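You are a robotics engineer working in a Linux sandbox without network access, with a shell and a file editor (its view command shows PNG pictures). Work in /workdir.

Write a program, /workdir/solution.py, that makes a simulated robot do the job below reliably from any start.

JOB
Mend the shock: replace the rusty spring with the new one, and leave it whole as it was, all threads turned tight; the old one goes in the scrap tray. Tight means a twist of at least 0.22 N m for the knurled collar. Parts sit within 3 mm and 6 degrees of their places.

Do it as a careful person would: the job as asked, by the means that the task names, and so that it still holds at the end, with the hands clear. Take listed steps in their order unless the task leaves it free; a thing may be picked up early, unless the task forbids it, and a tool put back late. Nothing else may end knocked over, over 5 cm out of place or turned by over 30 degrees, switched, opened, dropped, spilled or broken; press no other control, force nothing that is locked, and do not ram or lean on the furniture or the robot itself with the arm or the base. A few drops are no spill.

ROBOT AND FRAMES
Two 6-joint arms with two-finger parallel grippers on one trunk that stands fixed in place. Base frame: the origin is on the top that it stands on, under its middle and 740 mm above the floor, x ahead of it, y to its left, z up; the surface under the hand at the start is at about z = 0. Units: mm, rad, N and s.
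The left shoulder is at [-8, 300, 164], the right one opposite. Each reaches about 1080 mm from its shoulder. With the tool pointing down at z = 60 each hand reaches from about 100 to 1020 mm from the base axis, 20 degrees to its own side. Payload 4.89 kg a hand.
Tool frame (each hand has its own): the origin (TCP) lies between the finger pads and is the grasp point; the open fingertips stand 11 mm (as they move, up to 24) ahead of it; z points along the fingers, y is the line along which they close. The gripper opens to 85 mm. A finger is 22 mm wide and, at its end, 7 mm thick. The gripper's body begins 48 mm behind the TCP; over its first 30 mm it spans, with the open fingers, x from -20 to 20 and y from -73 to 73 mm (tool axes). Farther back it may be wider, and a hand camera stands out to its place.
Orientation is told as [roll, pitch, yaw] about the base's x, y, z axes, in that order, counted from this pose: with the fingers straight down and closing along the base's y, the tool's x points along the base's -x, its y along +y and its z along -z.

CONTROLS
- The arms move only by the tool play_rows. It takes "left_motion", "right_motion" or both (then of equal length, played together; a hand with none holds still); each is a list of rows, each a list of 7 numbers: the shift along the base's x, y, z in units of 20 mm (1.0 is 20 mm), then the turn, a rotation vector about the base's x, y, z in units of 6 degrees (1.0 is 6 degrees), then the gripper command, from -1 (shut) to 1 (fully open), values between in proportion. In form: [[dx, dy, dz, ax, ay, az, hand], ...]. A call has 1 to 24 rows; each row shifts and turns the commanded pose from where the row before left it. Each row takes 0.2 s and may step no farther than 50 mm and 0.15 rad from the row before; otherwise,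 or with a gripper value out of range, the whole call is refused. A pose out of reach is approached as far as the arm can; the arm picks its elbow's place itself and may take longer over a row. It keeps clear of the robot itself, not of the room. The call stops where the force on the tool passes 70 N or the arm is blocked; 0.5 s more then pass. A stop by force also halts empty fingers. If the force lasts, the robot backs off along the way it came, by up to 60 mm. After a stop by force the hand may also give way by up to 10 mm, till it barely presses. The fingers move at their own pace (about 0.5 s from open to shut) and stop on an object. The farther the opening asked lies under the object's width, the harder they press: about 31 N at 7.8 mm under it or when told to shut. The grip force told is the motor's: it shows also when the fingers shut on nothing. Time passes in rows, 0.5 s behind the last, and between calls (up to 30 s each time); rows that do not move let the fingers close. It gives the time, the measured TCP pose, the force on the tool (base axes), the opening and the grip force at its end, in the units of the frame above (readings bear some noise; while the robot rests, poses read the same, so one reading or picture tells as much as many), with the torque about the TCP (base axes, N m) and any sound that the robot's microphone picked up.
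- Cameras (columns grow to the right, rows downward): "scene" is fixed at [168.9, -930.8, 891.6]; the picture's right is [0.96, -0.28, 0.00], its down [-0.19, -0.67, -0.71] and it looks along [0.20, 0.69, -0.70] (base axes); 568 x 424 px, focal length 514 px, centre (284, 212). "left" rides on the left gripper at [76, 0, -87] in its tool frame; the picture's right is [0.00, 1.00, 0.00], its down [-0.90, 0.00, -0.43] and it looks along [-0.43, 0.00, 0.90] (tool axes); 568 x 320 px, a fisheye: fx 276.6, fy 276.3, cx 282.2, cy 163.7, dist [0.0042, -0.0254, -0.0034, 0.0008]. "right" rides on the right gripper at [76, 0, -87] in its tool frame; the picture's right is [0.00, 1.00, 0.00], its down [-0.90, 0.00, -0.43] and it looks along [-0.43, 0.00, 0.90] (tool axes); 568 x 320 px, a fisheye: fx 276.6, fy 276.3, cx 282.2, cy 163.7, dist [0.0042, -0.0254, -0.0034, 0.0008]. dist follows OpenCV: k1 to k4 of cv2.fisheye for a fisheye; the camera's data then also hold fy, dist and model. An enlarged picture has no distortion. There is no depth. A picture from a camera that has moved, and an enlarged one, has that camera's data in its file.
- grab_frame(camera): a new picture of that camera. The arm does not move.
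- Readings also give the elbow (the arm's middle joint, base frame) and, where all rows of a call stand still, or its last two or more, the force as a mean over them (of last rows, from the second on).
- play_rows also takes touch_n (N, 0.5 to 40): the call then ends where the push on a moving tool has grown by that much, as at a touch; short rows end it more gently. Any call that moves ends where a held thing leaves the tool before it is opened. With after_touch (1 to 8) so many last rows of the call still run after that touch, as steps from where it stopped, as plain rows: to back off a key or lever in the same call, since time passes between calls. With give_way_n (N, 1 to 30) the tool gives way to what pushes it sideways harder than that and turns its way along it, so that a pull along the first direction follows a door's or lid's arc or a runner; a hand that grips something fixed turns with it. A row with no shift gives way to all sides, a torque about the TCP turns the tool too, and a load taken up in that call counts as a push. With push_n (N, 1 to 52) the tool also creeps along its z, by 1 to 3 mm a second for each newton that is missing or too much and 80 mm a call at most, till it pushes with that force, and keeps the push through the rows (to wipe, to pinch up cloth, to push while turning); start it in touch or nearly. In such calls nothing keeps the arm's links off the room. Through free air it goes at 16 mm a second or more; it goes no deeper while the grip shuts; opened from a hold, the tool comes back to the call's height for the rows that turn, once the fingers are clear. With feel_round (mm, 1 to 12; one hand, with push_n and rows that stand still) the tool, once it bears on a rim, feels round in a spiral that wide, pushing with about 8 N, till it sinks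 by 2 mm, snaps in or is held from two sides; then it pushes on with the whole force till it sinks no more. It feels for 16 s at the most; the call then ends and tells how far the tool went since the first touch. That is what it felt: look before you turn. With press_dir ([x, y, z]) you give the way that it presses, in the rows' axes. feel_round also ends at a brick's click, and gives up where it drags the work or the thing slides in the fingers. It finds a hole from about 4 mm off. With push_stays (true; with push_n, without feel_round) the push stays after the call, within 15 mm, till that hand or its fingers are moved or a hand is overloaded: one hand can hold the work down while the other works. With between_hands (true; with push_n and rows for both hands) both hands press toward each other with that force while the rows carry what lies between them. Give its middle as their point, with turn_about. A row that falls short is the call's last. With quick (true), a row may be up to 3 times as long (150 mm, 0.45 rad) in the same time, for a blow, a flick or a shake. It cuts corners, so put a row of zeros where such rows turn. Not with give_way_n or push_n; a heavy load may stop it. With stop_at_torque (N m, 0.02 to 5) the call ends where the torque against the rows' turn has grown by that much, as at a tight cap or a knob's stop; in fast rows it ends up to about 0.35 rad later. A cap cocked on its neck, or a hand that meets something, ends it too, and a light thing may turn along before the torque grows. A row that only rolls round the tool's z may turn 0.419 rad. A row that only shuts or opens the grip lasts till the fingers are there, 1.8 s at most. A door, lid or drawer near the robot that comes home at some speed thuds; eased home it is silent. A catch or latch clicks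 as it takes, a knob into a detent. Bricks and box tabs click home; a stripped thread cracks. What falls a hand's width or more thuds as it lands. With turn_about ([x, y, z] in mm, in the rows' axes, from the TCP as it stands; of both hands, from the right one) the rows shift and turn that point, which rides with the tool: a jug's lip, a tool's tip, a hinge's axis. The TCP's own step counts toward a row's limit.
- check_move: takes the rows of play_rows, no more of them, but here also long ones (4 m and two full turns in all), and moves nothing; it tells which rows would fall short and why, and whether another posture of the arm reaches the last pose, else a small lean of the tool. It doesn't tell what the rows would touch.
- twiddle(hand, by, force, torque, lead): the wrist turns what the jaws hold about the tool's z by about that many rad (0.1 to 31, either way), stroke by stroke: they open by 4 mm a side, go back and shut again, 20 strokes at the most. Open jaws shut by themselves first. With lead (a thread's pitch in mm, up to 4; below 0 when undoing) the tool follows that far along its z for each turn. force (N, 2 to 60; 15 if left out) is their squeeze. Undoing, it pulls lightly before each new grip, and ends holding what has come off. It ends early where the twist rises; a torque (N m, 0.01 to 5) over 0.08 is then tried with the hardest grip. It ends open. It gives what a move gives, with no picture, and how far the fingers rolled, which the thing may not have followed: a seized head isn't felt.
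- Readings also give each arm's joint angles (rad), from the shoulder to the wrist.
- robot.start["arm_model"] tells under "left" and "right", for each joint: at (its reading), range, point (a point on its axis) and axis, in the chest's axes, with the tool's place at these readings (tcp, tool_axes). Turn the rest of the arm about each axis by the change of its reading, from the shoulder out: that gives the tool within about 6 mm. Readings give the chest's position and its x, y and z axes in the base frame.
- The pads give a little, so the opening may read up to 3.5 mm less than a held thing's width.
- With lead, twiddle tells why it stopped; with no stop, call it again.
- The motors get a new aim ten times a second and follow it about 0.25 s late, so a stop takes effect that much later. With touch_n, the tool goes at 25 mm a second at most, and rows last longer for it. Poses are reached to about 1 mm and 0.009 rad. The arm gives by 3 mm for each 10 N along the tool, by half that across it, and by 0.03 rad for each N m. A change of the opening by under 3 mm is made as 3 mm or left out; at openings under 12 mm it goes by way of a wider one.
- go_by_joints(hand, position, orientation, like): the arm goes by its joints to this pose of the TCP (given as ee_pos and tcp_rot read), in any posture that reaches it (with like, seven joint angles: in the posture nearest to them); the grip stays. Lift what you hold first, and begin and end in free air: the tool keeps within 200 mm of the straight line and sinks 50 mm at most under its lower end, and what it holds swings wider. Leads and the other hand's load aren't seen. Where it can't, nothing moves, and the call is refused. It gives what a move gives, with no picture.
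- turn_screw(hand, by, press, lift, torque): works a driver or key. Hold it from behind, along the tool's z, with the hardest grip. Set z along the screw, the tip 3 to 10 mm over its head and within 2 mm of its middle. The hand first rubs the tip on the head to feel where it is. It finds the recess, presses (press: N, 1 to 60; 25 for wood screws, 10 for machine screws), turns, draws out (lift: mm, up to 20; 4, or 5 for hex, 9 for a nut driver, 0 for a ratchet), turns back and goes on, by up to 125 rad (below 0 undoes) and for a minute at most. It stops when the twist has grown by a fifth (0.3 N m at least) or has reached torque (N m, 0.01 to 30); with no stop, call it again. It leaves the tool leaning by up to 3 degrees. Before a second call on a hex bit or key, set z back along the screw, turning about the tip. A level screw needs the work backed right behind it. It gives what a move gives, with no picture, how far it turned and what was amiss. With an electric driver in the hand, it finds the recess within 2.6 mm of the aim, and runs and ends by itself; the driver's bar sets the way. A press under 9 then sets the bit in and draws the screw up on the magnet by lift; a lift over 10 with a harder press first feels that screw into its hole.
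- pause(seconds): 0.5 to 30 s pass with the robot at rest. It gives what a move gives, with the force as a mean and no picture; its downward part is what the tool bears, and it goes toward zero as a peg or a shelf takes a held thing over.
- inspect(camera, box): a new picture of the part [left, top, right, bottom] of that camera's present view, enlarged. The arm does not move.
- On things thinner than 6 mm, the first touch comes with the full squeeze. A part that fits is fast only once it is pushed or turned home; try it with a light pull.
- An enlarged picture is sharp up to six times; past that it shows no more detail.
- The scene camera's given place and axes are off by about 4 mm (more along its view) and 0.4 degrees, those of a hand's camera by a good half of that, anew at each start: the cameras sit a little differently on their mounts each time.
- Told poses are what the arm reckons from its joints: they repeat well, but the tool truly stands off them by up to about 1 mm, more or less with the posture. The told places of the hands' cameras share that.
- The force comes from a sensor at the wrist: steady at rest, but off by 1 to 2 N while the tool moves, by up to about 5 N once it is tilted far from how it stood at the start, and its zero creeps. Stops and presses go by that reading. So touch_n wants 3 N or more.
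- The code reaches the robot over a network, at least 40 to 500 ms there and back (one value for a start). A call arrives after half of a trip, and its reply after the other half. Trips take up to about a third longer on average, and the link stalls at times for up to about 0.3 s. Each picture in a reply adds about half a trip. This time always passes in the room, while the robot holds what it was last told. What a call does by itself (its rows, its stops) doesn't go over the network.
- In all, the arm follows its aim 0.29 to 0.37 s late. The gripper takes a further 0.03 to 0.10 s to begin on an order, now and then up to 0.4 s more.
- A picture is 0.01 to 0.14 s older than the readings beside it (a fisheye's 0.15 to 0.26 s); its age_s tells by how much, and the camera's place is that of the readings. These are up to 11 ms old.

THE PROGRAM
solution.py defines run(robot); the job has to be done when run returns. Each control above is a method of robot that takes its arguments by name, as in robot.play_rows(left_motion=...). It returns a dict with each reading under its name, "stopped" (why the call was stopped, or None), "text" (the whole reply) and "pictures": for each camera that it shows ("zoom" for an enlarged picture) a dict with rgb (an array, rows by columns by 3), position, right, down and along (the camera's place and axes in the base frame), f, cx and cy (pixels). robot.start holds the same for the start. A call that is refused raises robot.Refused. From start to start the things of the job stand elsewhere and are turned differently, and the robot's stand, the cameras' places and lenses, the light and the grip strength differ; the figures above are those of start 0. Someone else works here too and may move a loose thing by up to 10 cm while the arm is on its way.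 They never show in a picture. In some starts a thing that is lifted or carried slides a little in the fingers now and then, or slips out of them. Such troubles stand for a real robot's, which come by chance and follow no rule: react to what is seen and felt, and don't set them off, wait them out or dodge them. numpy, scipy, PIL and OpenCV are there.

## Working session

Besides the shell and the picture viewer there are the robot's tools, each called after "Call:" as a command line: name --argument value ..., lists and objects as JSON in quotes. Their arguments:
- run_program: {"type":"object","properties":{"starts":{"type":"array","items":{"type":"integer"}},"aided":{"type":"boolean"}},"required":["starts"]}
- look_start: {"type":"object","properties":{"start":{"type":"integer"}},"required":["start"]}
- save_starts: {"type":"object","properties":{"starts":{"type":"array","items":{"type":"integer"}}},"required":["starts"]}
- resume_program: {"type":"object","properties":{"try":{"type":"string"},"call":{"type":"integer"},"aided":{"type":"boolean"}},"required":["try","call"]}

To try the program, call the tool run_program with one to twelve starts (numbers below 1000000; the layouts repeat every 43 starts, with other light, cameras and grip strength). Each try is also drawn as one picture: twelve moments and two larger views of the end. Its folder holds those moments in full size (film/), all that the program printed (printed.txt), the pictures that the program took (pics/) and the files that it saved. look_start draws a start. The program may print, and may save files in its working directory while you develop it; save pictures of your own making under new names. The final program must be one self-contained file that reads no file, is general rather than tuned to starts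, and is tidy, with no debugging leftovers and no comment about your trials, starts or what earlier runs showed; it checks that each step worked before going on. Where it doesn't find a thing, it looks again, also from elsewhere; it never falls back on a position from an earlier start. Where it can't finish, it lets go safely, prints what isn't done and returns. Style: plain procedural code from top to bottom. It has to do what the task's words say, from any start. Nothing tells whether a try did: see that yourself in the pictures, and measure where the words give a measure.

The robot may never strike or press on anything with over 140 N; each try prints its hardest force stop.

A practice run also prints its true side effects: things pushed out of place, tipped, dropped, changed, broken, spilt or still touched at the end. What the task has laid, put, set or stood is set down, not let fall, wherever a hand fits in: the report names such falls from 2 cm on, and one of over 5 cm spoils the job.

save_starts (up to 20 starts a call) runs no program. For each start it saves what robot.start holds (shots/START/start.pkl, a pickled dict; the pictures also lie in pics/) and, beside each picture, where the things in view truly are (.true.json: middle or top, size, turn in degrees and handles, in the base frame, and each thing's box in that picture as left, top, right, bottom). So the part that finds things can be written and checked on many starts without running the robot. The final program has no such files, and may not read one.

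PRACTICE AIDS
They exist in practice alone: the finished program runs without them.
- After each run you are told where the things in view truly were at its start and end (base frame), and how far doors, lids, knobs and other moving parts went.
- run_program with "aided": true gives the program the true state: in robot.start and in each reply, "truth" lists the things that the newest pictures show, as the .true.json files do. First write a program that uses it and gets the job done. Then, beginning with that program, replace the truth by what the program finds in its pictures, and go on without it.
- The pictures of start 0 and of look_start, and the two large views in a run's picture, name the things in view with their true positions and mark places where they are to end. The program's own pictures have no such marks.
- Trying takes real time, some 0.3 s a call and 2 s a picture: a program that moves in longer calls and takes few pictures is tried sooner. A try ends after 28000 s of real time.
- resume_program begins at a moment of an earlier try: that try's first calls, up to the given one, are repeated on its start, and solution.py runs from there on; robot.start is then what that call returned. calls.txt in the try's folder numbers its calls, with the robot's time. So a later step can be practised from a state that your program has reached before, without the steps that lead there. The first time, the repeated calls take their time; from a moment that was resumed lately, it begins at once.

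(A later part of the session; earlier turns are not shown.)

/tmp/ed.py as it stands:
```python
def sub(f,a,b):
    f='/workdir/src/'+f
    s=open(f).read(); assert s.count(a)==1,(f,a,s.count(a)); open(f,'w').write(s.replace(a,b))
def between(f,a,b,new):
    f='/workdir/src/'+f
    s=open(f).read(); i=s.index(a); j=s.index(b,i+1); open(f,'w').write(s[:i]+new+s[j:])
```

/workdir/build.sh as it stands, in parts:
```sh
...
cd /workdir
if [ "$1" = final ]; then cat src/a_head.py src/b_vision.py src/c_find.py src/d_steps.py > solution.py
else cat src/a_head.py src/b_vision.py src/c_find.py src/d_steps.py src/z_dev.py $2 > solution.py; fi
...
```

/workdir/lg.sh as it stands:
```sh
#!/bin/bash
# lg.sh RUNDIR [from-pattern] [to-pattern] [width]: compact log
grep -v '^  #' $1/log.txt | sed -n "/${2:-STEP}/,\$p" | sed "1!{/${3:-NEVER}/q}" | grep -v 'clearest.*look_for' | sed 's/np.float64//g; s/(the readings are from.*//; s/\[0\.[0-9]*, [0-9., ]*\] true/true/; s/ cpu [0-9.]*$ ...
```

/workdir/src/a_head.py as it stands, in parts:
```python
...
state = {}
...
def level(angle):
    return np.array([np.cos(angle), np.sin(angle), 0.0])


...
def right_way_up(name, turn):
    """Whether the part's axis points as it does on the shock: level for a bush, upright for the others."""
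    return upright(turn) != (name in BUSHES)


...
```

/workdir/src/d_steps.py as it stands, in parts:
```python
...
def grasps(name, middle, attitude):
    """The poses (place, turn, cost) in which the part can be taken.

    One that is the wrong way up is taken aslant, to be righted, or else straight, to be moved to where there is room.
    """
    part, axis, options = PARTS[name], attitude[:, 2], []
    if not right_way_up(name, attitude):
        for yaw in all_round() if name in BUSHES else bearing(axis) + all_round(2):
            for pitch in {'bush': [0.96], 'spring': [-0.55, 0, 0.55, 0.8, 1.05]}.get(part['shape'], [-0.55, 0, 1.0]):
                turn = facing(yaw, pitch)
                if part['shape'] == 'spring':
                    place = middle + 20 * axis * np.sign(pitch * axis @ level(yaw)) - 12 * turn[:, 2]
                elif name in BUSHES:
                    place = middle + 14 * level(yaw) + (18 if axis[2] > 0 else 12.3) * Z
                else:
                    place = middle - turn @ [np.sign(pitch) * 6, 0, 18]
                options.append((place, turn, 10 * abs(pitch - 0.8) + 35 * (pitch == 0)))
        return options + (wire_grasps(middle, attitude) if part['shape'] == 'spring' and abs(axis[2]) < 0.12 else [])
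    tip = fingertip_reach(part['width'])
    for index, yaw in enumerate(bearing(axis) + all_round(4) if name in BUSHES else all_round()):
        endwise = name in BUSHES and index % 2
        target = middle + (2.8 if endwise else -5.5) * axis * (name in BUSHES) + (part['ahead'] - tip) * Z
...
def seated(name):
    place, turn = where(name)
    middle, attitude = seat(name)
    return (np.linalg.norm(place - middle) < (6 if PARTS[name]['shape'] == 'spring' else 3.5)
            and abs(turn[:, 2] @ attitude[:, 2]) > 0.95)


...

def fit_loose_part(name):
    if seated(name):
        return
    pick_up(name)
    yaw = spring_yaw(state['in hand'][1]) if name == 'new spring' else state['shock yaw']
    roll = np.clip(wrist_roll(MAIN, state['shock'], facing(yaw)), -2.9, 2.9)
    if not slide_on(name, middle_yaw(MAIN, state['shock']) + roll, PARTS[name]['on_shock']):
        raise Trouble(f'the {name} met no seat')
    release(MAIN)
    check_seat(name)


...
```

```bash
cd /workdir && grep -n -B4 -m2 'met something on its way down' runs/040_start7/log.txt | cut -c1-260; ls runs/040_start7/view_03*.pkl | head -12; cat mkscen.py | head -30 | cut -c1-200; cat sv.py | cut -c1-200
```

```text
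396-  #319 642.9 l [408.2, 152.2, 345.0] [0.002, 0.962, 1.573] F [2.4, -1.1, 0.5] Tz -0.28 w 36.5 0.0 
397-  #320 648.7 l [407.7, 152.0, 224.6] [0.002, 0.962, 1.574] F [2.3, -1.5, 1.1] Tz -0.26 w 36.5 0.1 
398-  #321 654.5 l [408.0, 151.9, 105.1] [0.002, 0.962, 1.574] F [2.7, -0.5, 1.3] Tz -0.3 w 36.5 0.0 
399-  #322 656.1 l [408.3, 152.1, 94.5] [-0.002, 0.956, 1.572] F [1.6, -0.4, 0.5] Tz -0.19 w 36.5 0.0 stopped in row 4 (left hand): TOUCH
400:PRINT Trying to push in the first bush: the left hand met something on its way down.
--
434-  #346 700.7 l [415.6, 150.4, 345.0] [0.003, 0.96, 1.052] F [2.2, -2.2, 0.6] Tz -0.36 w 36.0 0.1 
435-  #347 706.5 l [415.0, 149.9, 224.5] [0.003, 0.96, 1.052] F [2.9, -2.2, 0.5] Tz -0.42 w 36.0 0.1 
436-  #348 712.2 l [415.2, 150.1, 104.6] [0.002, 0.96, 1.052] F [2.6, -2.6, 1.2] Tz -0.41 w 36.0 0.1 
437-  #349 713.9 l [415.2, 150.0, 94.1] [0.005, 0.955, 1.054] F [2.2, -2.8, 0.3] Tz -0.41 w 36.0 0.1 stopped in row 4 (left hand): TOUCH
438:PRINT Trying to push in the first bush: the left hand met something on its way down.
runs/040_start7/view_0307.pkl
runs/040_start7/view_0310.pkl
runs/040_start7/view_0315.pkl
runs/040_start7/view_0327.pkl
runs/040_start7/view_0332.pkl
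runs/040_start7/view_0337.pkl
runs/040_start7/view_0342.pkl
runs/040_start7/view_0354.pkl
runs/040_start7/view_0359.pkl
runs/040_start7/view_0364.pkl
runs/040_start7/view_0369.pkl
runs/040_start7/view_0381.pkl
# mkscen.py start:scenario ... -> src/x_scen.py (dev only)
import sys,pickle
T={}
for a in sys.argv[1:]:
    s,sc=a.split(':'); st=pickle.load(open('shots/%s/start.pkl'%s,'rb'))
    T[tuple(round(v) for v in list(st['left_ee_pos'])+list(st['right_ee_pos']))]=sc
open('src/x_scen.py','w').write('''

_T = %r
_SC = ['']; _DONE = set()
_begin = begin
def begin(robot):
    _begin(robot); k = np.r_[tcp('left'), tcp('right')]
    _SC[0] = _T[min(_T, key=lambda t: np.abs(k - t).sum())]; _log('SCENARIO', _SC[0])
def _drop(hand, offset):
    name = state['held'][hand]
    if np.any(offset): go(hand, aim(hand) + offset, step=10)
    _log('!!! FORCED DROP', name, _r(tcp(hand)))
    state['opening'][hand] = PARTS[name]['width'] + 12
    command('play_rows', **{hand + '_motion': [[0, 0, 0, 0, 0, 0, state['opening'][hand] / 42.5 - 1]]})
    go(hand, aim(hand) + 50 * Z)
    jaws(hand, 0)
_bring = bring
def bring(name, *a):
    _bring(name, *a)
    for sc in _SC[0].split('+'):
        p = sc.split(',')
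        if p[0] == name.replace(' ', '_') and sc not in _DONE:
            _DONE.add(sc); _drop(MAIN, np.array([float(v) for v in p[1:]])); break
_set_down = set_down
# sv.py RUN FROM TO [max] : sheet of recorded views
exec(open('vt.py').read())
run,a,b=sys.argv[1],int(sys.argv[2]),int(sys.argv[3]); mx=int(sys.argv[4]) if len(sys.argv)>4 else 12
ims=[];labs=[]
for f in sorted(glob.glob(run+'/view_*.pkl')):
    n=int(f[-8:-4])
    if a<=n<=b:
        r=rec(f); ims.append(r['pic']['rgb']); labs.append(f[-8:-4]+' '+r['caller'])
sheet(ims[:mx],cols=4,w=380,labels=labs)
```

```bash
cd /workdir && for s in 20 16; do echo == $s; ./lg.sh runs/040_start$s 'put the rusty' 'STEP fit the new' 170 | head -30; ./lg.sh runs/040_start$s 'STEP see that' 'NEVER' 170 | head -20; done
```

```text
== 20
STEP put the rusty spring in the scrap tray call 143 t 272.2
PRINT Trying to put the rusty spring in the scrap tray: the rusty spring slipped out of the fingers.
* look_for_perched rusty spring None true [([350,-50,104],-87,0)]
* look_on_shock rusty spring [350.3,-50.1,104.5] ax [0,0,1] ph 94 true [([350,-50,104],-87,0)]
* tray_in [432,230,0] true [([430,230,18],-90,0)]
!!! FORCED DROP rusty spring [417.5,228.8,345.2]
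PRINT Trying to put the rusty spring in the scrap tray: the rusty spring slipped out of the fingers.
* colour_guesses rusty spring [[420,228,0],[436,288,0]]
* fit rusty spring [418.7,228.6,52.6] ax [0,0,1] ph 92 0.74 true [([419,228,52],-87,0)]
* tray_in [432,230,0] true [([430,230,18],-90,0)]
STEP fit the new spring call 189 t 342.2
STEP see that the rusty spring is still in the tray call 470 t 828.2
* fit rusty spring [418.6,228.3,52.6] ax [0,0,1] ph 92 0.76 true [([419,228,52],-87,0)]
* tray_in [432,230,0] true [([430,230,18],-90,0)]
* clearest rusty spring left [418.6,228.3,110.6] yaw -15 pitch 0.00 crowd 0 from take_from_bench
* precheck [-0,-0.2,0] [0.81]
* tray_in [432,230,0] true [([430,230,18],-90,0)]
* check_hold rusty spring inhand [0.8,-0,59.8] ax [-0.007,0.002,-1] ph 72 world [430.7,230.2,285.4] [0.82] true [([431,229,285],-81,1)]
* clearest rusty spring left [432.3,229.9,111.3] yaw -15 pitch -0.01 crowd 0 from set_down
* check_hold rusty spring inhand [1,-0,59.6] ax [-0.015,0.002,-1] ph 72 world [431.7,229.5,89.2] [0.83] true [([432,228,89],-88,1)]
* clearest rusty spring left [432.1,230,111.1] yaw -15 pitch -0.02 crowd 0 from set_down
* fit rusty spring [431.3,228.2,52.9] ax [0,0,1] ph 92 0.78 true [([432,228,52],-88,0)]
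* tray_in [432,230,0] true [([430,230,18],-90,0)]
PRINT The shock is mended and the rusty spring is in the scrap tray.
STEP take the hands clear call 507 t 882.0
== 16
STEP put the rusty spring in the scrap tray call 142 t 296.0
* tray_in [432,130,0] true [([430,130,18],-90,0)]
!!! FORCED DROP rusty spring [418.1,125.7,345.1]
PRINT Trying to put the rusty spring in the scrap tray: the rusty spring slipped out of the fingers.
* colour_guesses rusty spring [[416,124,0],[452,172,0]]
* fit rusty spring [417.9,123.9,52.7] ax [0,0,1] ph 73 0.78 true [([418,125,52],-111,0)]
* tray_in [432,130,0] true [([430,130,18],-90,0)]
STEP fit the new spring call 173 t 348.9
STEP see that the rusty spring is still in the tray call 387 t 751.9
* fit rusty spring [417.6,124.3,52.6] ax [0,0,1] ph 73 0.76 true [([418,125,52],-111,0)]
* tray_in [432,128,0] true [([430,130,18],-90,0)]
* clearest rusty spring left [417.6,124.3,110.6] yaw -30 pitch 0.00 crowd 0 from take_from_bench
* precheck [0.1,-0.1,0] [0.81]
* tray_in [430,128,0] true [([430,130,18],-90,0)]
* check_hold rusty spring inhand [-1.4,-0,58.3] ax [0.027,0.004,-1] ph 76 world [433,128.6,286.5] [0.85] true [([433,128,286],-102,1)]
* clearest rusty spring left [430.2,128,109.8] yaw -15 pitch 0.03 crowd 0 from set_down
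* check_hold rusty spring inhand [-0.9,-0,58.7] ax [0.016,0.004,-1] ph 76 world [429.8,128.5,89.1] [0.88] true [([429,128,89],-95,1)]
* clearest rusty spring left [430,128,110.2] yaw -15 pitch 0.02 crowd 0 from set_down
* fit rusty spring [429.5,126.6,53] ax [0,0,1] ph 85 0.70 true [([430,127,52],-95,0)]
* tray_in [430,128,0] true [([430,130,18],-90,0)]
PRINT The shock is mended and the rusty spring is in the scrap tray.
STEP take the hands clear call 424 t 812.2
```

```bash
cd /workdir && for r in 029_start16 029_start18 029_start17 029_start20 037_start20; do echo == $r; grep -E 'FORCED DROP rusty|fit_resting look_for rusty|STEP see that|STEP put the rusty|check_hold rusty' runs/$r/log.txt | sed 's/np.float64//g; s/\[0\.[0-9]*, [0-9., ]*\] true/true/; s/ cpu.*//' | cut -c1-170; done; ls runs/040_start20; cat runs/040_start20/printed.txt | cut -c1-200
```

```text
== 029_start16
STEP put the rusty spring in the scrap tray call 144 t 296.4
!!! FORCED DROP rusty spring [411.4, 57.7, 345.2]
* fit_resting look_for rusty spring [402.3, 125.1, 29.5] ax [0.099, -0.995, 0.001] ph -174 0.79 true [([403.0, 126.0, 28.0], -174.0, 90)]
* fit_resting look_for rusty spring [402.3, 124.9, 29.2] ax [0.096, -0.995, 0.002] ph -175 0.88 true [([403.0, 126.0, 28.0], -174.0, 90)]
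STEP see that the rusty spring is still in the tray call 449 t 878.7
* fit_resting look_for rusty spring [402.6, 124.9, 29.3] ax [-0.097, 0.995, -0.001] ph 5 0.84 true [([403.0, 126.0, 28.0], -174.0, 90)]
* fit_resting look_for rusty spring [402.3, 124.9, 29.3] ax [0.096, -0.995, 0.002] ph -174 0.83 true [([403.0, 126.0, 28.0], -174.0, 90)]
* fit_resting look_for rusty spring [402.5, 124.9, 29.3] ax [0.096, -0.995, 0.002] ph -174 0.84 true [([403.0, 126.0, 28.0], -174.0, 90)]
* fit_resting look_for rusty spring [402.2, 124.7, 29.2] ax [0.096, -0.995, 0.001] ph -174 0.84 true [([403.0, 126.0, 28.0], -174.0, 90)]
* fit_resting look_for rusty spring [402.6, 124.9, 29.5] ax [0.098, -0.995, 0.001] ph -174 0.82 true [([403.0, 126.0, 28.0], -174.0, 90)]
* fit_resting look_for rusty spring [402.4, 124.9, 29.2] ax [0.097, -0.995, 0.002] ph -174 0.84 true [([403.0, 126.0, 28.0], -174.0, 90)]
* fit_resting look_for rusty spring [414.9, 126.3, 29.2] ax [-0.096, 0.995, -0.003] ph -173 0.83 true [([416.0, 127.0, 28.0], 6.0, 90)]
* fit_resting look_for rusty spring [415.0, 126.2, 29.2] ax [-0.097, 0.995, -0.002] ph -173 0.87 true [([416.0, 127.0, 28.0], 6.0, 90)]
* check_hold rusty spring inhand [16.8, 0.0, 23.5] ax [0.853, -0.0, 0.522] ph -158 world [415.3, 126.2, 84.8] [0.91] true [([415.0, 128.0, 84.0], 5.0, 90)]
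* check_hold rusty spring inhand [17.7, -0.0, 24.5] ax [0.853, -0.0, 0.522] ph -158 world [300.6, -7.3, 83.4] [0.93] true [([301.0, -8.0, 83.0], 120.0, 180)]
* fit_resting look_for rusty spring [300.4, -8.6, 48.7] ax [0.0, 0.0, 1.0] ph 121 0.70 true [([300.0, -8.0, 48.0], 120.0, 180)]
* check_hold rusty spring inhand [-0.4, -0.0, 58.6] ax [0.013, -0.002, -1.0] ph 14 world [432.4, 130.8, 286.0] [0.85] true [([432.0, 130.0, 285.0], 144.0, 179)]
* check_hold rusty spring inhand [-0.0, -0.0, 59.0] ax [0.01, -0.002, -1.0] ph 14 world [432.1, 128.7, 89.7] [0.88] true [([432.0, 128.0, 89.0], 150.0, 180)]
* fit_resting look_for rusty spring [432.5, 127.8, 52.8] ax [0.0, 0.0, 1.0] ph 151 0.72 true [([433.0, 128.0, 52.0], 150.0, 180)]
== 029_start18
STEP put the rusty spring in the scrap tray call 143 t 247.7
!!! FORCED DROP rusty spring [408.2, 207.0, 345.5]
* fit_resting look_for rusty spring [410.4, 339.6, 29.4] ax [0.571, 0.821, 0.002] ph -34 0.84 true [([411.0, 340.0, 28.0], 146.0, 90)]
* fit_resting look_for rusty spring [410.6, 338.6, 29.4] ax [0.571, 0.821, -0.0] ph -34 0.88 true [([411.0, 340.0, 28.0], 146.0, 90)]
STEP see that the rusty spring is still in the tray call 464 t 737.1
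* fit_resting look_for rusty spring [410.3, 339.5, 28.8] ax [0.571, 0.821, 0.0] ph -34 0.86 true [([411.0, 340.0, 28.0], 146.0, 90)]
* check_hold rusty spring inhand [13.0, 0.0, 26.6] ax [-0.701, -0.0, -0.713] ph -152 world [410.6, 339.0, 84.4] [0.93] true [([411.0, 339.0, 84.0], 146.0, 90)]
* check_hold rusty spring inhand [13.1, -0.0, 26.0] ax [-0.7, -0.0, -0.714] ph -152 world [200.2, -20.6, 85.8] [0.94] true [([200.0, -20.0, 86.0], 120.0, 0)]
* fit_resting look_for rusty spring [200.3, -22.7, 48.2] ax [0.0, 0.0, 1.0] ph -59 0.66 true [([201.0, -22.0, 48.0], 120.0, 0)]
* fit_resting look_for rusty spring [200.1, -22.8, 48.8] ax [0.0, 0.0, 1.0] ph -59 0.71 true [([201.0, -22.0, 48.0], 120.0, 0)]
* check_hold rusty spring inhand [1.5, -0.0, 59.7] ax [-0.009, -0.004, -1.0] ph 179 world [422.1, 324.6, 284.8] [0.8] true [([423.0, 324.0, 285.0], -174.0, 0)]
* check_hold rusty spring inhand [0.8, -0.0, 59.2] ax [-0.011, -0.004, -1.0] ph 179 world [424.4, 326.8, 89.3] [0.83] true [([424.0, 327.0, 89.0], 180.0, 0)]
* fit_resting look_for rusty spring [423.0, 326.4, 52.5] ax [0.0, 0.0, 1.0] ph 0 0.70 true [([424.0, 327.0, 52.0], 180.0, 0)]
== 029_start17
STEP put the rusty spring in the scrap tray call 141 t 268.9
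!!! FORCED DROP rusty spring [408.9, 161.4, 345.1]
* fit_resting look_for rusty spring [552.1, 285.1, 25.1] ax [-0.738, -0.675, -0.002] ph -47 0.87 true [([553.0, 285.0, 24.0], 132.0, 90)]
* fit_resting look_for rusty spring [552.2, 285.0, 25.4] ax [-0.738, -0.675, -0.003] ph -46 0.89 true [([553.0, 285.0, 24.0], 132.0, 90)]
* check_hold rusty spring inhand [17.0, 0.0, 23.5] ax [0.852, 0.001, 0.524] ph -156 world [551.7, 285.0, 81.2] [0.94] true [([552.0, 285.0, 81.0], 133.0, 90)]
* check_hold rusty spring inhand [17.5, 0.0, 22.9] ax [0.852, 0.001, 0.523] ph -156 world [297.6, -191.6, 84.2] [0.93] true [([299.0, -192.0, 85.0], 165.0, 180)]
* fit_resting look_for rusty spring [299.6, -191.1, 48.8] ax [0.0, 0.0, 1.0] ph 165 0.73 true [([301.0, -192.0, 48.0], 165.0, 180)]
* check_hold rusty spring inhand [0.2, 0.0, 59.3] ax [0.012, -0.002, -1.0] ph -44 world [421.1, 228.2, 285.0] [0.85] true [([422.0, 228.0, 285.0], -144.0, 179)]
* check_hold rusty spring inhand [0.6, 0.0, 59.5] ax [-0.002, -0.002, -1.0] ph -44 world [420.4, 227.3, 89.6] [0.87] true [([422.0, 227.0, 89.0], -150.0, 179)]
* fit_resting look_for rusty spring [421.6, 228.4, 52.6] ax [0.0, 0.0, 1.0] ph -151 0.75 true [([423.0, 228.0, 52.0], -151.0, 180)]
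== 029_start20
STEP put the rusty spring in the scrap tray call 141 t 270.1
!!! FORCED DROP rusty spring [410.1, 159.5, 345.4]
* fit_resting look_for rusty spring [389.4, 243.5, 29.9] ax [-0.006, -1.0, 0.003] ph 179 0.83 true [([390.0, 243.0, 28.0], 180.0, 90)]
* fit_resting look_for rusty spring [389.6, 243.0, 29.5] ax [-0.006, -1.0, 0.003] ph 179 0.85 true [([390.0, 243.0, 28.0], 180.0, 90)]
STEP see that the rusty spring is still in the tray call 595 t 1090.0
* fit_resting look_for rusty spring [389.5, 243.4, 30.0] ax [0.006, 1.0, -0.003] ph 0 0.82 true [([390.0, 243.0, 28.0], 180.0, 90)]
* fit_resting look_for rusty spring [397.3, 243.0, 29.7] ax [0.005, 1.0, -0.005] ph 0 0.84 true [([398.0, 243.0, 28.0], 180.0, 90)]
* fit_resting look_for rusty spring [397.7, 243.0, 29.6] ax [-0.005, -1.0, 0.004] ph 179 0.85 true [([398.0, 243.0, 28.0], 180.0, 90)]
* fit_resting look_for rusty spring [397.6, 243.1, 29.5] ax [0.005, 1.0, -0.004] ph 0 0.84 true [([398.0, 243.0, 28.0], 180.0, 90)]
* fit_resting look_for rusty spring [397.6, 243.2, 29.6] ax [-0.004, -1.0, 0.004] ph 179 0.83 true [([398.0, 243.0, 28.0], 180.0, 90)]
* fit_resting look_for rusty spring [397.4, 243.2, 29.8] ax [-0.004, -1.0, 0.003] ph 179 0.82 true [([398.0, 243.0, 28.0], 180.0, 90)]
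* fit_resting look_for rusty spring [397.5, 243.2, 29.4] ax [0.004, 1.0, -0.004] ph 0 0.83 true [([398.0, 243.0, 28.0], 180.0, 90)]
* fit_resting look_for rusty spring [397.5, 243.2, 29.5] ax [0.005, 1.0, -0.003] ph 0 0.82 true [([398.0, 243.0, 28.0], 180.0, 90)]
* fit_resting look_for rusty spring [397.1, 243.0, 29.3] ax [-0.004, -1.0, 0.0] ph 179 0.87 true [([398.0, 243.0, 28.0], 180.0, 90)]
* fit_resting look_for rusty spring [397.4, 242.7, 29.7] ax [0.004, 1.0, 0.0] ph 0 0.88 true [([398.0, 243.0, 28.0], 180.0, 90)]
* fit_resting look_for rusty spring [397.3, 243.1, 29.5] ax [0.004, 1.0, -0.0] ph 0 0.87 true [([398.0, 243.0, 28.0], 180.0, 90)]
* fit_resting look_for rusty spring [397.5, 243.0, 29.8] ax [0.005, 1.0, 0.0] ph 0 0.88 true [([398.0, 243.0, 28.0], 180.0, 90)]
* fit_resting look_for rusty spring [397.2, 243.1, 29.7] ax [0.005, 1.0, 0.0] ph 0 0.87 true [([398.0, 243.0, 28.0], 180.0, 90)]
* fit_resting look_for rusty spring [397.3, 243.0, 29.9] ax [0.005, 1.0, 0.0] ph 0 0.89 true [([398.0, 243.0, 28.0], 180.0, 90)]
* fit_resting look_for rusty spring [397.4, 242.9, 29.7] ax [-0.004, -1.0, -0.001] ph 179 0.87 true [([398.0, 243.0, 28.0], 180.0, 90)]
* fit_resting look_for rusty spring [397.4, 242.8, 29.8] ax [0.005, 1.0, -0.001] ph 0 0.87 true [([398.0, 243.0, 28.0], 180.0, 90)]
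* fit_resting look_for rusty spring [397.5, 242.6, 29.4] ax [0.006, 1.0, -0.001] ph 0 0.84 true [([398.0, 243.0, 28.0], 180.0, 90)]
* fit_resting look_for rusty spring [397.7, 242.7, 29.3] ax [-0.006, -1.0, 0.001] ph 179 0.84 true [([398.0, 243.0, 28.0], 180.0, 90)]
* fit_resting look_for rusty spring [397.8, 242.5, 29.5] ax [0.005, 1.0, 0.001] ph 0 0.80 true [([398.0, 243.0, 28.0], 180.0, 90)]
* fit_resting look_for rusty spring [397.8, 242.7, 29.4] ax [0.005, 1.0, -0.001] ph 0 0.82 true [([398.0, 243.0, 28.0], 180.0, 90)]
* fit_resting look_for rusty spring [397.6, 242.5, 29.3] ax [0.007, 1.0, -0.002] ph 0 0.84 true [([398.0, 243.0, 28.0], 180.0, 90)]
* fit_resting look_for rusty spring [397.7, 242.6, 29.4] ax [0.006, 1.0, -0.002] ph 0 0.83 true [([398.0, 243.0, 28.0], 180.0, 90)]
* fit_resting look_for rusty spring [397.5, 241.5, 29.3] ax [-0.004, -1.0, -0.005] ph 179 0.73 true [([398.0, 243.0, 28.0], 180.0, 90)]
* fit_resting look_for rusty spring [397.8, 243.0, 29.8] ax [0.005, 1.0, -0.003] ph 0 0.83 true [([398.0, 243.0, 28.0], 180.0, 90)]
* fit_resting look_for rusty spring [397.7, 242.7, 29.2] ax [-0.002, -1.0, -0.002] ph -179 0.80 true [([398.0, 243.0, 28.0], 180.0, 90)]
* fit_resting look_for rusty spring [397.8, 242.6, 29.5] ax [-0.003, -1.0, -0.003] ph 179 0.81 true [([398.0, 243.0, 28.0], 180.0, 90)]
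* fit_resting look_for rusty spring [397.7, 242.6, 29.8] ax [0.003, 1.0, 0.002] ph 0 0.81 true [([398.0, 243.0, 28.0], 180.0, 90)]
* fit_resting look_for rusty spring [397.8, 242.7, 29.7] ax [0.004, 1.0, 0.003] ph 0 0.82 true [([398.0, 243.0, 28.0], 180.0, 90)]
* fit_resting look_for rusty spring [397.7, 242.6, 29.8] ax [0.003, 1.0, 0.002] ph 0 0.81 true [([398.0, 243.0, 28.0], 180.0, 90)]
* fit_resting look_for rusty spring [397.7, 242.6, 29.6] ax [-0.004, -1.0, -0.003] ph 179 0.80 true [([398.0, 243.0, 28.0], 180.0, 90)]
* fit_resting look_for rusty spring [397.8, 242.7, 29.5] ax [0.003, 1.0, 0.002] ph 0 0.81 true [([398.0, 243.0, 28.0], 180.0, 90)]
* fit_resting look_for rusty spring [397.6, 242.8, 29.6] ax [-0.003, -1.0, -0.002] ph 179 0.82 true [([398.0, 243.0, 28.0], 180.0, 90)]
* fit_resting look_for rusty spring [397.9, 243.2, 29.4] ax [-0.005, -1.0, 0.004] ph 179 0.86 true [([398.0, 243.0, 28.0], 180.0, 90)]
* fit_resting look_for rusty spring [398.0, 243.1, 29.7] ax [-0.004, -1.0, 0.003] ph 179 0.85 true [([398.0, 243.0, 28.0], 180.0, 90)]
* fit_resting look_for rusty spring [398.1, 243.2, 29.8] ax [-0.004, -1.0, 0.003] ph 179 0.86 true [([398.0, 243.0, 28.0], 180.0, 90)]
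* fit_resting look_for rusty spring [398.0, 243.1, 29.6] ax [-0.004, -1.0, 0.003] ph 179 0.86 true [([398.0, 243.0, 28.0], 180.0, 90)]
* fit_resting look_for rusty spring [398.0, 243.1, 29.8] ax [-0.004, -1.0, 0.002] ph 179 0.85 true [([398.0, 243.0, 28.0], 180.0, 90)]
* fit_resting look_for rusty spring [397.9, 243.3, 29.8] ax [0.003, 1.0, -0.004] ph 0 0.86 true [([398.0, 243.0, 28.0], 180.0, 90)]
* fit_resting look_for rusty spring [398.2, 243.1, 29.9] ax [-0.005, -1.0, 0.003] ph 179 0.86 true [([398.0, 243.0, 28.0], 180.0, 90)]
* fit_resting look_for rusty spring [398.2, 243.2, 29.7] ax [-0.005, -1.0, 0.004] ph 179 0.85 true [([398.0, 243.0, 28.0], 180.0, 90)]
* fit_resting look_for rusty spring [397.9, 242.6, 29.5] ax [0.005, 1.0, 0.002] ph 0 0.88 true [([398.0, 243.0, 28.0], 180.0, 90)]
* fit_resting look_for rusty spring [397.7, 242.6, 29.9] ax [0.004, 1.0, 0.003] ph 0 0.88 true [([398.0, 243.0, 28.0], 180.0, 90)]
* fit_resting look_for rusty spring [397.7, 242.5, 29.9] ax [0.004, 1.0, 0.002] ph 0 0.88 true [([398.0, 243.0, 28.0], 180.0, 90)]
* fit_resting look_for rusty spring [397.8, 242.8, 29.6] ax [0.004, 1.0, 0.002] ph 0 0.87 true [([398.0, 243.0, 28.0], 180.0, 90)]
* fit_resting look_for rusty spring [397.8, 242.7, 29.6] ax [0.004, 1.0, 0.002] ph 0 0.87 true [([398.0, 243.0, 28.0], 180.0, 90)]
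* fit_resting look_for rusty spring [397.7, 242.6, 29.5] ax [-0.005, -1.0, -0.002] ph 179 0.86 true [([398.0, 243.0, 28.0], 180.0, 90)]
* fit_resting look_for rusty spring [397.9, 242.8, 29.6] ax [0.005, 1.0, 0.002] ph 0 0.89 true [([398.0, 243.0, 28.0], 180.0, 90)]
* fit_resting look_for rusty spring [397.9, 242.6, 29.8] ax [0.005, 1.0, 0.002] ph 0 0.88 true [([398.0, 243.0, 28.0], 180.0, 90)]
== 037_start20
calls.txt
film
film.png
log.txt
maps.pkl
pics
printed.txt
solution.py
view_0014.pkl
view_0017.pkl
view_0020.pkl
view_0023.pkl
view_0026.pkl
view_0030.pkl
view_0042.pkl
view_0058.pkl
view_0116.pkl
view_0134.pkl
view_0143.pkl
view_0156.pkl
view_0159.pkl
view_0186.pkl
view_0192.pkl
view_0196.pkl
view_0209.pkl
view_0221.pkl
view_0224.pkl
view_0229.pkl
view_0241.pkl
view_0249.pkl
view_0262.pkl
view_0265.pkl
view_0276.pkl
view_0281.pkl
view_0293.pkl
view_0297.pkl
view_0300.pkl
view_0305.pkl
view_0310.pkl
view_0313.pkl
view_0325.pkl
view_0335.pkl
view_0339.pkl
view_0342.pkl
view_0354.pkl
view_0404.pkl
view_0407.pkl
view_0410.pkl
view_0421.pkl
view_0432.pkl
view_0435.pkl
view_0439.pkl
view_0450.pkl
view_0461.pkl
view_0473.pkl
view_0479.pkl
view_0491.pkl
view_0494.pkl
view_0504.pkl
Trying to put the rusty spring in the scrap tray: the rusty spring slipped out of the fingers.
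Trying to put the rusty spring in the scrap tray: the rusty spring slipped out of the fingers.
Trying to fit the washer: the washer slipped out of the fingers.
Trying to fit the washer: the washer has shifted too far in the fingers.
Trying to fit the washer: the fingers missed the washer.
The shock is mended and the rusty spring is in the scrap tray.
```

```bash
cd /workdir && cp -r src src_v2d && python3 - <<'E'
exec(open('/tmp/ed.py').read())
sub('d_steps.py',"""            for pitch in {'bush': [0.96], 'spring': [-0.55, 0, 0.55, 0.8, 1.05]}.get(part['shape'], [-0.55, 0, 1.0]):
""","""            for pitch in pitches.get(part['shape'], [-0.55, 0, 1.0]):
""")
sub('d_steps.py',"""    if not right_way_up(name, attitude):
        for yaw in""","""    if not right_way_up(name, attitude):
        pitches = {'bush': [0, 0.96], 'spring': [-0.55, 0, 0.55, 0.8, 1.05]}
        for yaw in""")
sub('d_steps.py',"place = middle + 14 * level(yaw) + (18","place = middle + 14 * np.sign(pitch) * level(yaw) + (18")
sub('d_steps.py',"""def fit_loose_part(name):
    if seated(name):
        return""","""def fit_loose_part(name):
    if seated(name) and name not in state['fallen']:
        return""")
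E
python3 mkresume.py runs/040_start7 307 'push in the first bush' 'see that the rusty spring is still in the tray' && ./build.sh dev src/x_resume.py && grep -n '^30[5-8]' runs/040_start7/calls.txt | cut -c1-150
```

```text
1029072
1796 solution.py
305:305 617.2 s play_rows
306:306 619.1 s play_rows
307:307 619.4 s inspect
308:308 622.4 s play_rows
```

Call:
resume_program --try "040_start7" --call 307 --aided true

```text
start 7: the program ran to its end; ended at 1089 s after 263 calls; force stops 0; side effects: shock scrap was pushed out of place; picture: runs/041_start7/film.png
truly, at the start (base frame, mm): new spring middle [365.0, -274.0, 48.0], turned 94.0 degrees; nylon washer middle [350.0, -50.0, 155.0], turned -90.0 degrees; knurled collar middle [350.0, -50.0, 166.0], turned -90.0 degrees; eye bush middle [350.0, -39.0, 195.0], turned 90.0 degrees; eye bush middle [350.0, -61.0, 195.0], turned 90.0 degrees; rusty spring middle [350.0, -50.0, 104.0], turned -90.0 degrees; shock scrap top [430.0, 230.0, 4.0], turned -90.0 degrees; leaflet middle [677.0, -260.0, 133.0], turned -70.0 degrees; scrap tray middle [430.0, 230.0, 18.0], turned -90.0 degrees
truly, at the end (base frame, mm): new spring middle [350.0, -50.0, 104.0], turned -119.0 degrees; nylon washer middle [350.0, -50.0, 155.0], turned -90.0 degrees; knurled collar middle [350.0, -50.0, 166.0], turned -153.0 degrees; eye bush middle [406.0, 89.0, 11.0], turned 25.0 degrees; eye bush middle [206.0, -84.0, 10.0], turned -150.0 degrees; rusty spring middle [439.0, 175.0, 52.0], turned -106.0 degrees; shock scrap top [437.0, 177.0, 4.0], turned -92.0 degrees
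Trying to push in the first bush: the fingers met something on their way down.
Trying to push in the first bush: the fingers met something on their way down.
Trying to push in the first bush: the fingers met something on their way down.
Trying to push in the first bush: the left hand was stopped: stopped in row 1 (left hand): the held thing left the tool; the commanded pose is now the measured one.
Trying to push in the first bush: the left hand was stopped: stopped in row 1 (left hand): the held thing left the tool; the commanded pose is now the measured one.
Trying to push in the first bush: the fingers met something on their way down.
Trying to push in the first bush: the fingers met something on their way down.
Trying to push in the first bush: the fingers met something on their way down.
Not done: push in the first bush; push in the second bush; squeeze the bushes home; see that the rusty spring is still in the tray.
```

```bash
cd /workdir && sed 's/np.float64//g; s/first bush/b1/g; s/\[0\.[0-9]*, [0-9., ]*\] true/true/; s/ cpu.*//' runs/041_start7/log.txt | cut -c1-210 | head -90
```

```text
STEP push in the b1 call 0 t 619.4
* clearest b1 left [407.6, 137.5, 125.0] yaw 59 pitch 0.00 crowd 0 from look_for
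  #1 622.5 l [407.3, 137.5, 254.7] [-0.007, 0.004, 1.049] F [-0.4, -0.1, 0.8] Tz -0.01 w 85.3 0.1 
  #2 624.6 l [407.4, 137.3, 125.2] [-0.005, 0.0, 1.047] F [0.5, -0.1, 0.0] Tz 0.02 w 85.3 0.0 
  #3 inspect left
* fit_resting look_for b1 [407.3, 137.5, 7.5] ax [0.0, 0.0, 1.0] ph 0 0.85 true [([407.0, 137.0, 11.0], 30.0, 180), ([206.0, -84.0, 10.0], -150.0, 90)]
* clearest b1 left [407.3, 137.5, 125.0] yaw -30 pitch 0.00 crowd 1 from look_for
  #4 628.1 l [407.3, 137.3, 255.5] [-0.007, 0.0, 1.047] F [0.2, -0.7, 0.2] Tz -0.01 w 85.3 0.0 
  #5 629.8 l [407.4, 137.2, 255.2] [-0.002, 0.003, -0.518] F [-0.5, 0.0, 0.1] Tz -0.02 w 85.3 0.1 
  #6 631.0 l [407.4, 137.2, 255.1] [-0.002, 0.003, -0.517] F [-0.3, 0.3, 0.1] Tz 0.0 w 85.3 0.1 
  #7 633.1 l [407.3, 137.4, 124.5] [-0.002, 0.005, -0.517] F [0.0, 0.3, 1.0] Tz 0.01 w 85.3 0.0 
  #8 inspect left
* fit_resting look_for b1 [407.6, 137.4, 7.5] ax [0.0, 0.0, 1.0] ph 0 0.87 true [([407.0, 137.0, 11.0], 30.0, 180), ([206.0, -84.0, 10.0], -150.0, 90)]
  #9 635.9 l [407.2, 137.6, 254.7] [-0.002, 0.001, -0.517] F [0.1, 0.1, -0.3] Tz -0.02 w 85.3 0.1 
  #10 637.7 l [431.8, 229.7, 344.3] [0.0, 0.003, -0.14] F [0.1, -0.6, -0.2] Tz 0.0 w 85.3 0.1 
  #11 grab_frame left
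* tray_in [432.0, 230.0, 0.0] true [([430.0, 230.0, 18.0], -90.0, 0)]
* clearest b1 left [407.6, 137.4, 25.5] yaw 59 pitch 0.00 crowd 30 from take_from_bench
  #12 641.1 l [407.6, 137.0, 254.1] [-0.004, 0.0, 1.052] F [-0.1, -0.1, 1.0] Tz 0.02 w 36.5 0.0 
  #13 643.5 l [407.7, 137.3, 79.9] [-0.004, 0.0, 1.051] F [0.3, 0.3, 0.2] Tz 0.01 w 36.5 0.1 
  #14 inspect left
* precheck [-0.2, -0.1, 0.0] [0.84]
  #15 645.1 l [407.7, 137.2, 80.1] [-0.004, 0.0, 1.051] F [0.6, 0.3, 0.3] Tz 0.01 w 36.5 0.0 
  #16 646.2 l [407.6, 137.2, 74.6] [-0.004, 0.0, 1.051] F [0.5, -0.7, 0.3] Tz 0.01 w 36.5 0.0 
  #17 647.4 l [408.4, 136.7, 57.0] [0.005, -0.002, 1.052] F [-4.2, 1.2, 20.8] Tz 0.04 w 38.0 4.5 
  #18 649.2 l [406.8, 138.1, 45.2] [-0.005, 0.005, 1.045] F [-2.0, 1.1, 6.1] Tz 0.03 w 40.3 1.9 
  #19 650.4 l [407.6, 136.9, 47.6] [-0.007, 0.003, 1.044] F [2.2, 0.4, 3.3] Tz -0.02 w 39.7 0.1 
  #20 651.6 l [407.4, 136.9, 48.9] [-0.002, 0.004, 1.05] F [1.5, -0.9, 2.2] Tz -0.01 w 39.1 0.0 
  #21 653.3 l [407.0, 137.4, 48.0] [0.0, 0.004, 1.05] F [1.3, -0.8, 2.3] Tz 0.01 w 39.1 0.1 stopped in row 4 (left hand): TOUCH
PRINT Trying to push in the b1: the fingers met something on their way down.
  #22 656.5 l [406.6, 137.2, 254.4] [-0.002, 0.004, 1.05] F [0.0, -0.3, -0.4] Tz -0.02 w 36.5 0.0 
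* clearest b1 left [407.6, 137.4, 125.0] yaw 59 pitch 0.00 crowd 0 from look_for
  #23 658.2 l [406.7, 137.1, 254.2] [0.0, 0.004, 1.05] F [-0.4, -0.4, -0.3] Tz -0.02 w 84.7 0.1 
  #24 660.4 l [407.4, 136.9, 123.9] [0.0, 0.004, 1.05] F [0.3, 0.0, 0.3] Tz 0.01 w 84.7 0.1 
  #25 inspect left
* fit_resting look_for b1 [408.6, 129.9, 13.2] ax [0.0, 0.0, -1.0] ph 180 0.82 true [([409.0, 131.0, 11.0], 21.0, 180), ([206.0, -84.0, 10.0], -150.0, 90)]
* clearest b1 left [408.6, 129.9, 125.0] yaw -30 pitch 0.00 crowd 0 from look_for
  #26 663.7 l [406.7, 137.2, 254.3] [-0.002, 0.004, 1.05] F [0.6, 0.2, 0.3] Tz -0.02 w 84.7 0.0 
  #27 665.5 l [407.5, 136.8, 254.2] [-0.002, -0.002, -0.518] F [0.1, 0.0, 0.0] Tz -0.01 w 84.7 0.1 
  #28 666.8 l [408.3, 130.2, 254.0] [0.0, -0.002, -0.517] F [0.6, 0.0, 0.3] Tz 0.02 w 84.7 0.0 
  #29 668.9 l [408.1, 130.5, 123.8] [-0.002, 0.0, -0.517] F [-0.2, 0.3, 0.1] Tz 0.02 w 84.7 0.0 
  #30 inspect left
* fit_resting look_for b1 [409.9, 131.6, 7.5] ax [0.0, 0.0, 1.0] ph 0 0.76 true [([409.0, 131.0, 11.0], 21.0, 180), ([206.0, -84.0, 10.0], -150.0, 90)]
* clearest b1 left [409.9, 131.6, 125.0] yaw -120 pitch 0.00 crowd 0 from look_for
  #31 671.7 l [408.4, 130.2, 254.0] [-0.002, -0.004, -0.517] F [-0.7, 0.4, 0.4] Tz -0.02 w 84.7 0.0 
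  #32 673.5 l [408.4, 130.1, 253.6] [0.0, -0.003, -2.095] F [0.6, 0.2, -0.4] Tz -0.01 w 84.7 0.1 
  #33 674.8 l [409.4, 131.6, 253.6] [-0.002, -0.003, -2.093] F [0.5, -0.1, -0.9] Tz -0.01 w 84.7 0.0 
  #34 677.1 l [410.1, 131.5, 123.4] [-0.002, -0.003, -2.093] F [0.4, 0.3, 0.3] Tz 0.02 w 84.7 0.2 
  #35 inspect left
* fit_resting look_for b1 [409.9, 131.6, 7.5] ax [0.0, 0.0, 1.0] ph 0 0.69 true [([409.0, 131.0, 11.0], 21.0, 180), ([206.0, -84.0, 10.0], -150.0, 90)]
* clearest b1 left [409.9, 131.6, 125.0] yaw -30 pitch 0.00 crowd 1 from look_for
  #36 679.9 l [409.8, 131.6, 253.8] [0.0, -0.002, -2.093] F [-0.2, 0.0, 0.0] Tz -0.03 w 84.7 0.1 
  #37 681.6 l [409.9, 131.5, 253.7] [0.0, -0.004, -0.52] F [0.4, 0.1, -0.4] Tz -0.01 w 84.7 0.0 
  #38 682.9 l [409.9, 131.5, 253.6] [0.0, -0.004, -0.52] F [0.5, 0.1, -0.6] Tz -0.02 w 84.7 0.1 
  #39 685.0 l [409.4, 131.8, 123.4] [0.0, -0.002, -0.52] F [0.1, -0.1, -0.2] Tz 0.01 w 84.7 0.1 
  #40 inspect left
* fit_resting look_for b1 [409.8, 131.4, 7.5] ax [0.0, 0.0, 1.0] ph 0 0.76 true [([409.0, 131.0, 11.0], 21.0, 180), ([206.0, -84.0, 10.0], -150.0, 90)]
* clearest b1 left [409.8, 131.4, 125.0] yaw 59 pitch 0.00 crowd 0 from look_for
  #41 688.4 l [409.7, 131.9, 253.7] [0.0, -0.005, -0.52] F [-0.1, -0.2, 0.4] Tz -0.01 w 84.7 0.1 
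  #42 690.2 l [409.7, 131.9, 253.5] [0.002, -0.004, 1.049] F [0.4, 0.0, 0.4] Tz -0.02 w 84.7 0.1 
  #43 691.3 l [409.7, 131.9, 253.5] [0.0, -0.003, 1.047] F [0.2, -0.1, 0.4] Tz -0.02 w 84.7 0.0 
  #44 693.6 l [409.3, 131.8, 123.0] [0.001, -0.003, 1.047] F [0.8, 0.4, 0.2] Tz 0.01 w 84.7 0.0 
  #45 inspect left
* fit_resting look_for b1 [409.9, 131.9, 7.5] ax [0.0, 0.0, 1.0] ph 0 0.86 true [([409.0, 131.0, 11.0], 21.0, 180), ([206.0, -84.0, 10.0], -150.0, 90)]
  #46 696.3 l [409.6, 131.3, 253.0] [-0.002, -0.003, 1.047] F [-0.1, 0.7, -0.6] Tz -0.03 w 84.7 0.0 
  #47 699.0 l [431.6, 230.8, 343.3] [-0.001, -0.002, -0.14] F [0.5, 0.2, -0.4] Tz -0.01 w 84.7 0.1 
  #48 grab_frame left
* tray_in [444.0, 222.0, 0.0] true [([444.0, 222.0, 18.0], -88.0, 0)]
* clearest b1 left [409.9, 131.9, 25.5] yaw -240 pitch 0.00 crowd 12 from take_from_bench
  #49 704.0 l [409.8, 131.6, 253.6] [0.002, -0.005, 2.096] F [0.7, -0.5, 0.0] Tz 0.01 w 36.0 0.1 
  #50 706.4 l [409.9, 131.8, 79.1] [0.003, -0.005, 2.094] F [0.3, 0.4, 0.4] Tz 0.01 w 36.0 0.0 
  #51 inspect left
* precheck [-0.2, -0.4, 0.0] [0.84]
  #52 708.0 l [409.7, 131.9, 78.9] [0.002, -0.005, 2.094] F [0.4, 0.6, 0.3] Tz 0.01 w 36.0 0.1 
  #53 709.1 l [409.5, 131.1, 72.7] [0.003, -0.005, 2.094] F [0.7, -0.6, 0.6] Tz 0.0 w 36.0 0.1 
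  #54 710.4 l [413.0, 131.9, 55.0] [-0.015, -0.002, 2.098] F [3.5, 4.1, 16.6] Tz -0.01 w 38.3 4.3 
  #55 712.7 l [407.6, 130.6, 45.1] [0.009, 0.002, 2.095] F [1.9, -0.1, 4.1] Tz 0.02 w 40.0 1.4 
  #56 713.9 l [408.5, 132.1, 47.4] [0.009, 0.002, 2.095] F [-1.0, -1.6, 2.3] Tz 0.01 w 38.9 0.1 
  #57 715.1 l [409.4, 131.0, 48.9] [0.0, -0.004, 2.096] F [-1.4, -0.2, 2.5] Tz 0.0 w 38.3 0.1 
  #58 716.8 l [410.0, 131.2, 47.9] [0.0, -0.004, 2.096] F [-0.8, 0.2, 3.1] Tz -0.01 w 38.9 0.0 stopped in row 4 (left hand): TOUCH
PRINT Trying to push in the b1: the fingers met something on their way down.
  #59 720.0 l [409.1, 131.7, 254.0] [0.0, -0.002, 2.096] F [0.0, -0.1, -0.1] Tz -0.02 w 36.0 0.2 
* clearest b1 left [409.9, 131.9, 125.0] yaw -30 pitch 0.00 crowd 1 from look_for
  #60 722.5 l [409.4, 131.5, 254.0] [-0.002, -0.004, -0.527] F [0.6, 0.1, -0.6] Tz -0.02 w 85.3 0.1 
  #61 723.7 l [409.4, 131.5, 253.9] [-0.002, -0.004, -0.525] F [0.5, 0.2, -0.5] Tz -0.02 w 85.3 0.1 
  #62 725.8 l [409.8, 131.7, 123.7] [-0.002, -0.004, -0.525] F [-0.1, -0.2, 0.2] Tz 0.01 w 85.3 0.1 
  #63 inspect left
* fit_resting look_for b1 [406.5, 123.7, 11.5] ax [0.0, 0.0, 1.0] ph 0 0.82 true [([407.0, 122.0, 11.0], 31.0, 180), ([206.0, -84.0, 10.0], -150.0, 90)]
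* clearest b1 left [406.5, 123.7, 125.0] yaw 59 pitch 0.00 crowd 0 from look_for
  #64 729.4 l [409.9, 131.6, 253.9] [-0.002, -0.005, -0.525] F [-0.1, 0.6, 0.2] Tz -0.02 w 85.3 0.0 
```

```bash
cd /workdir && python3 sv.py runs/041_start7 0 60 8
```

```text
(no output)
```

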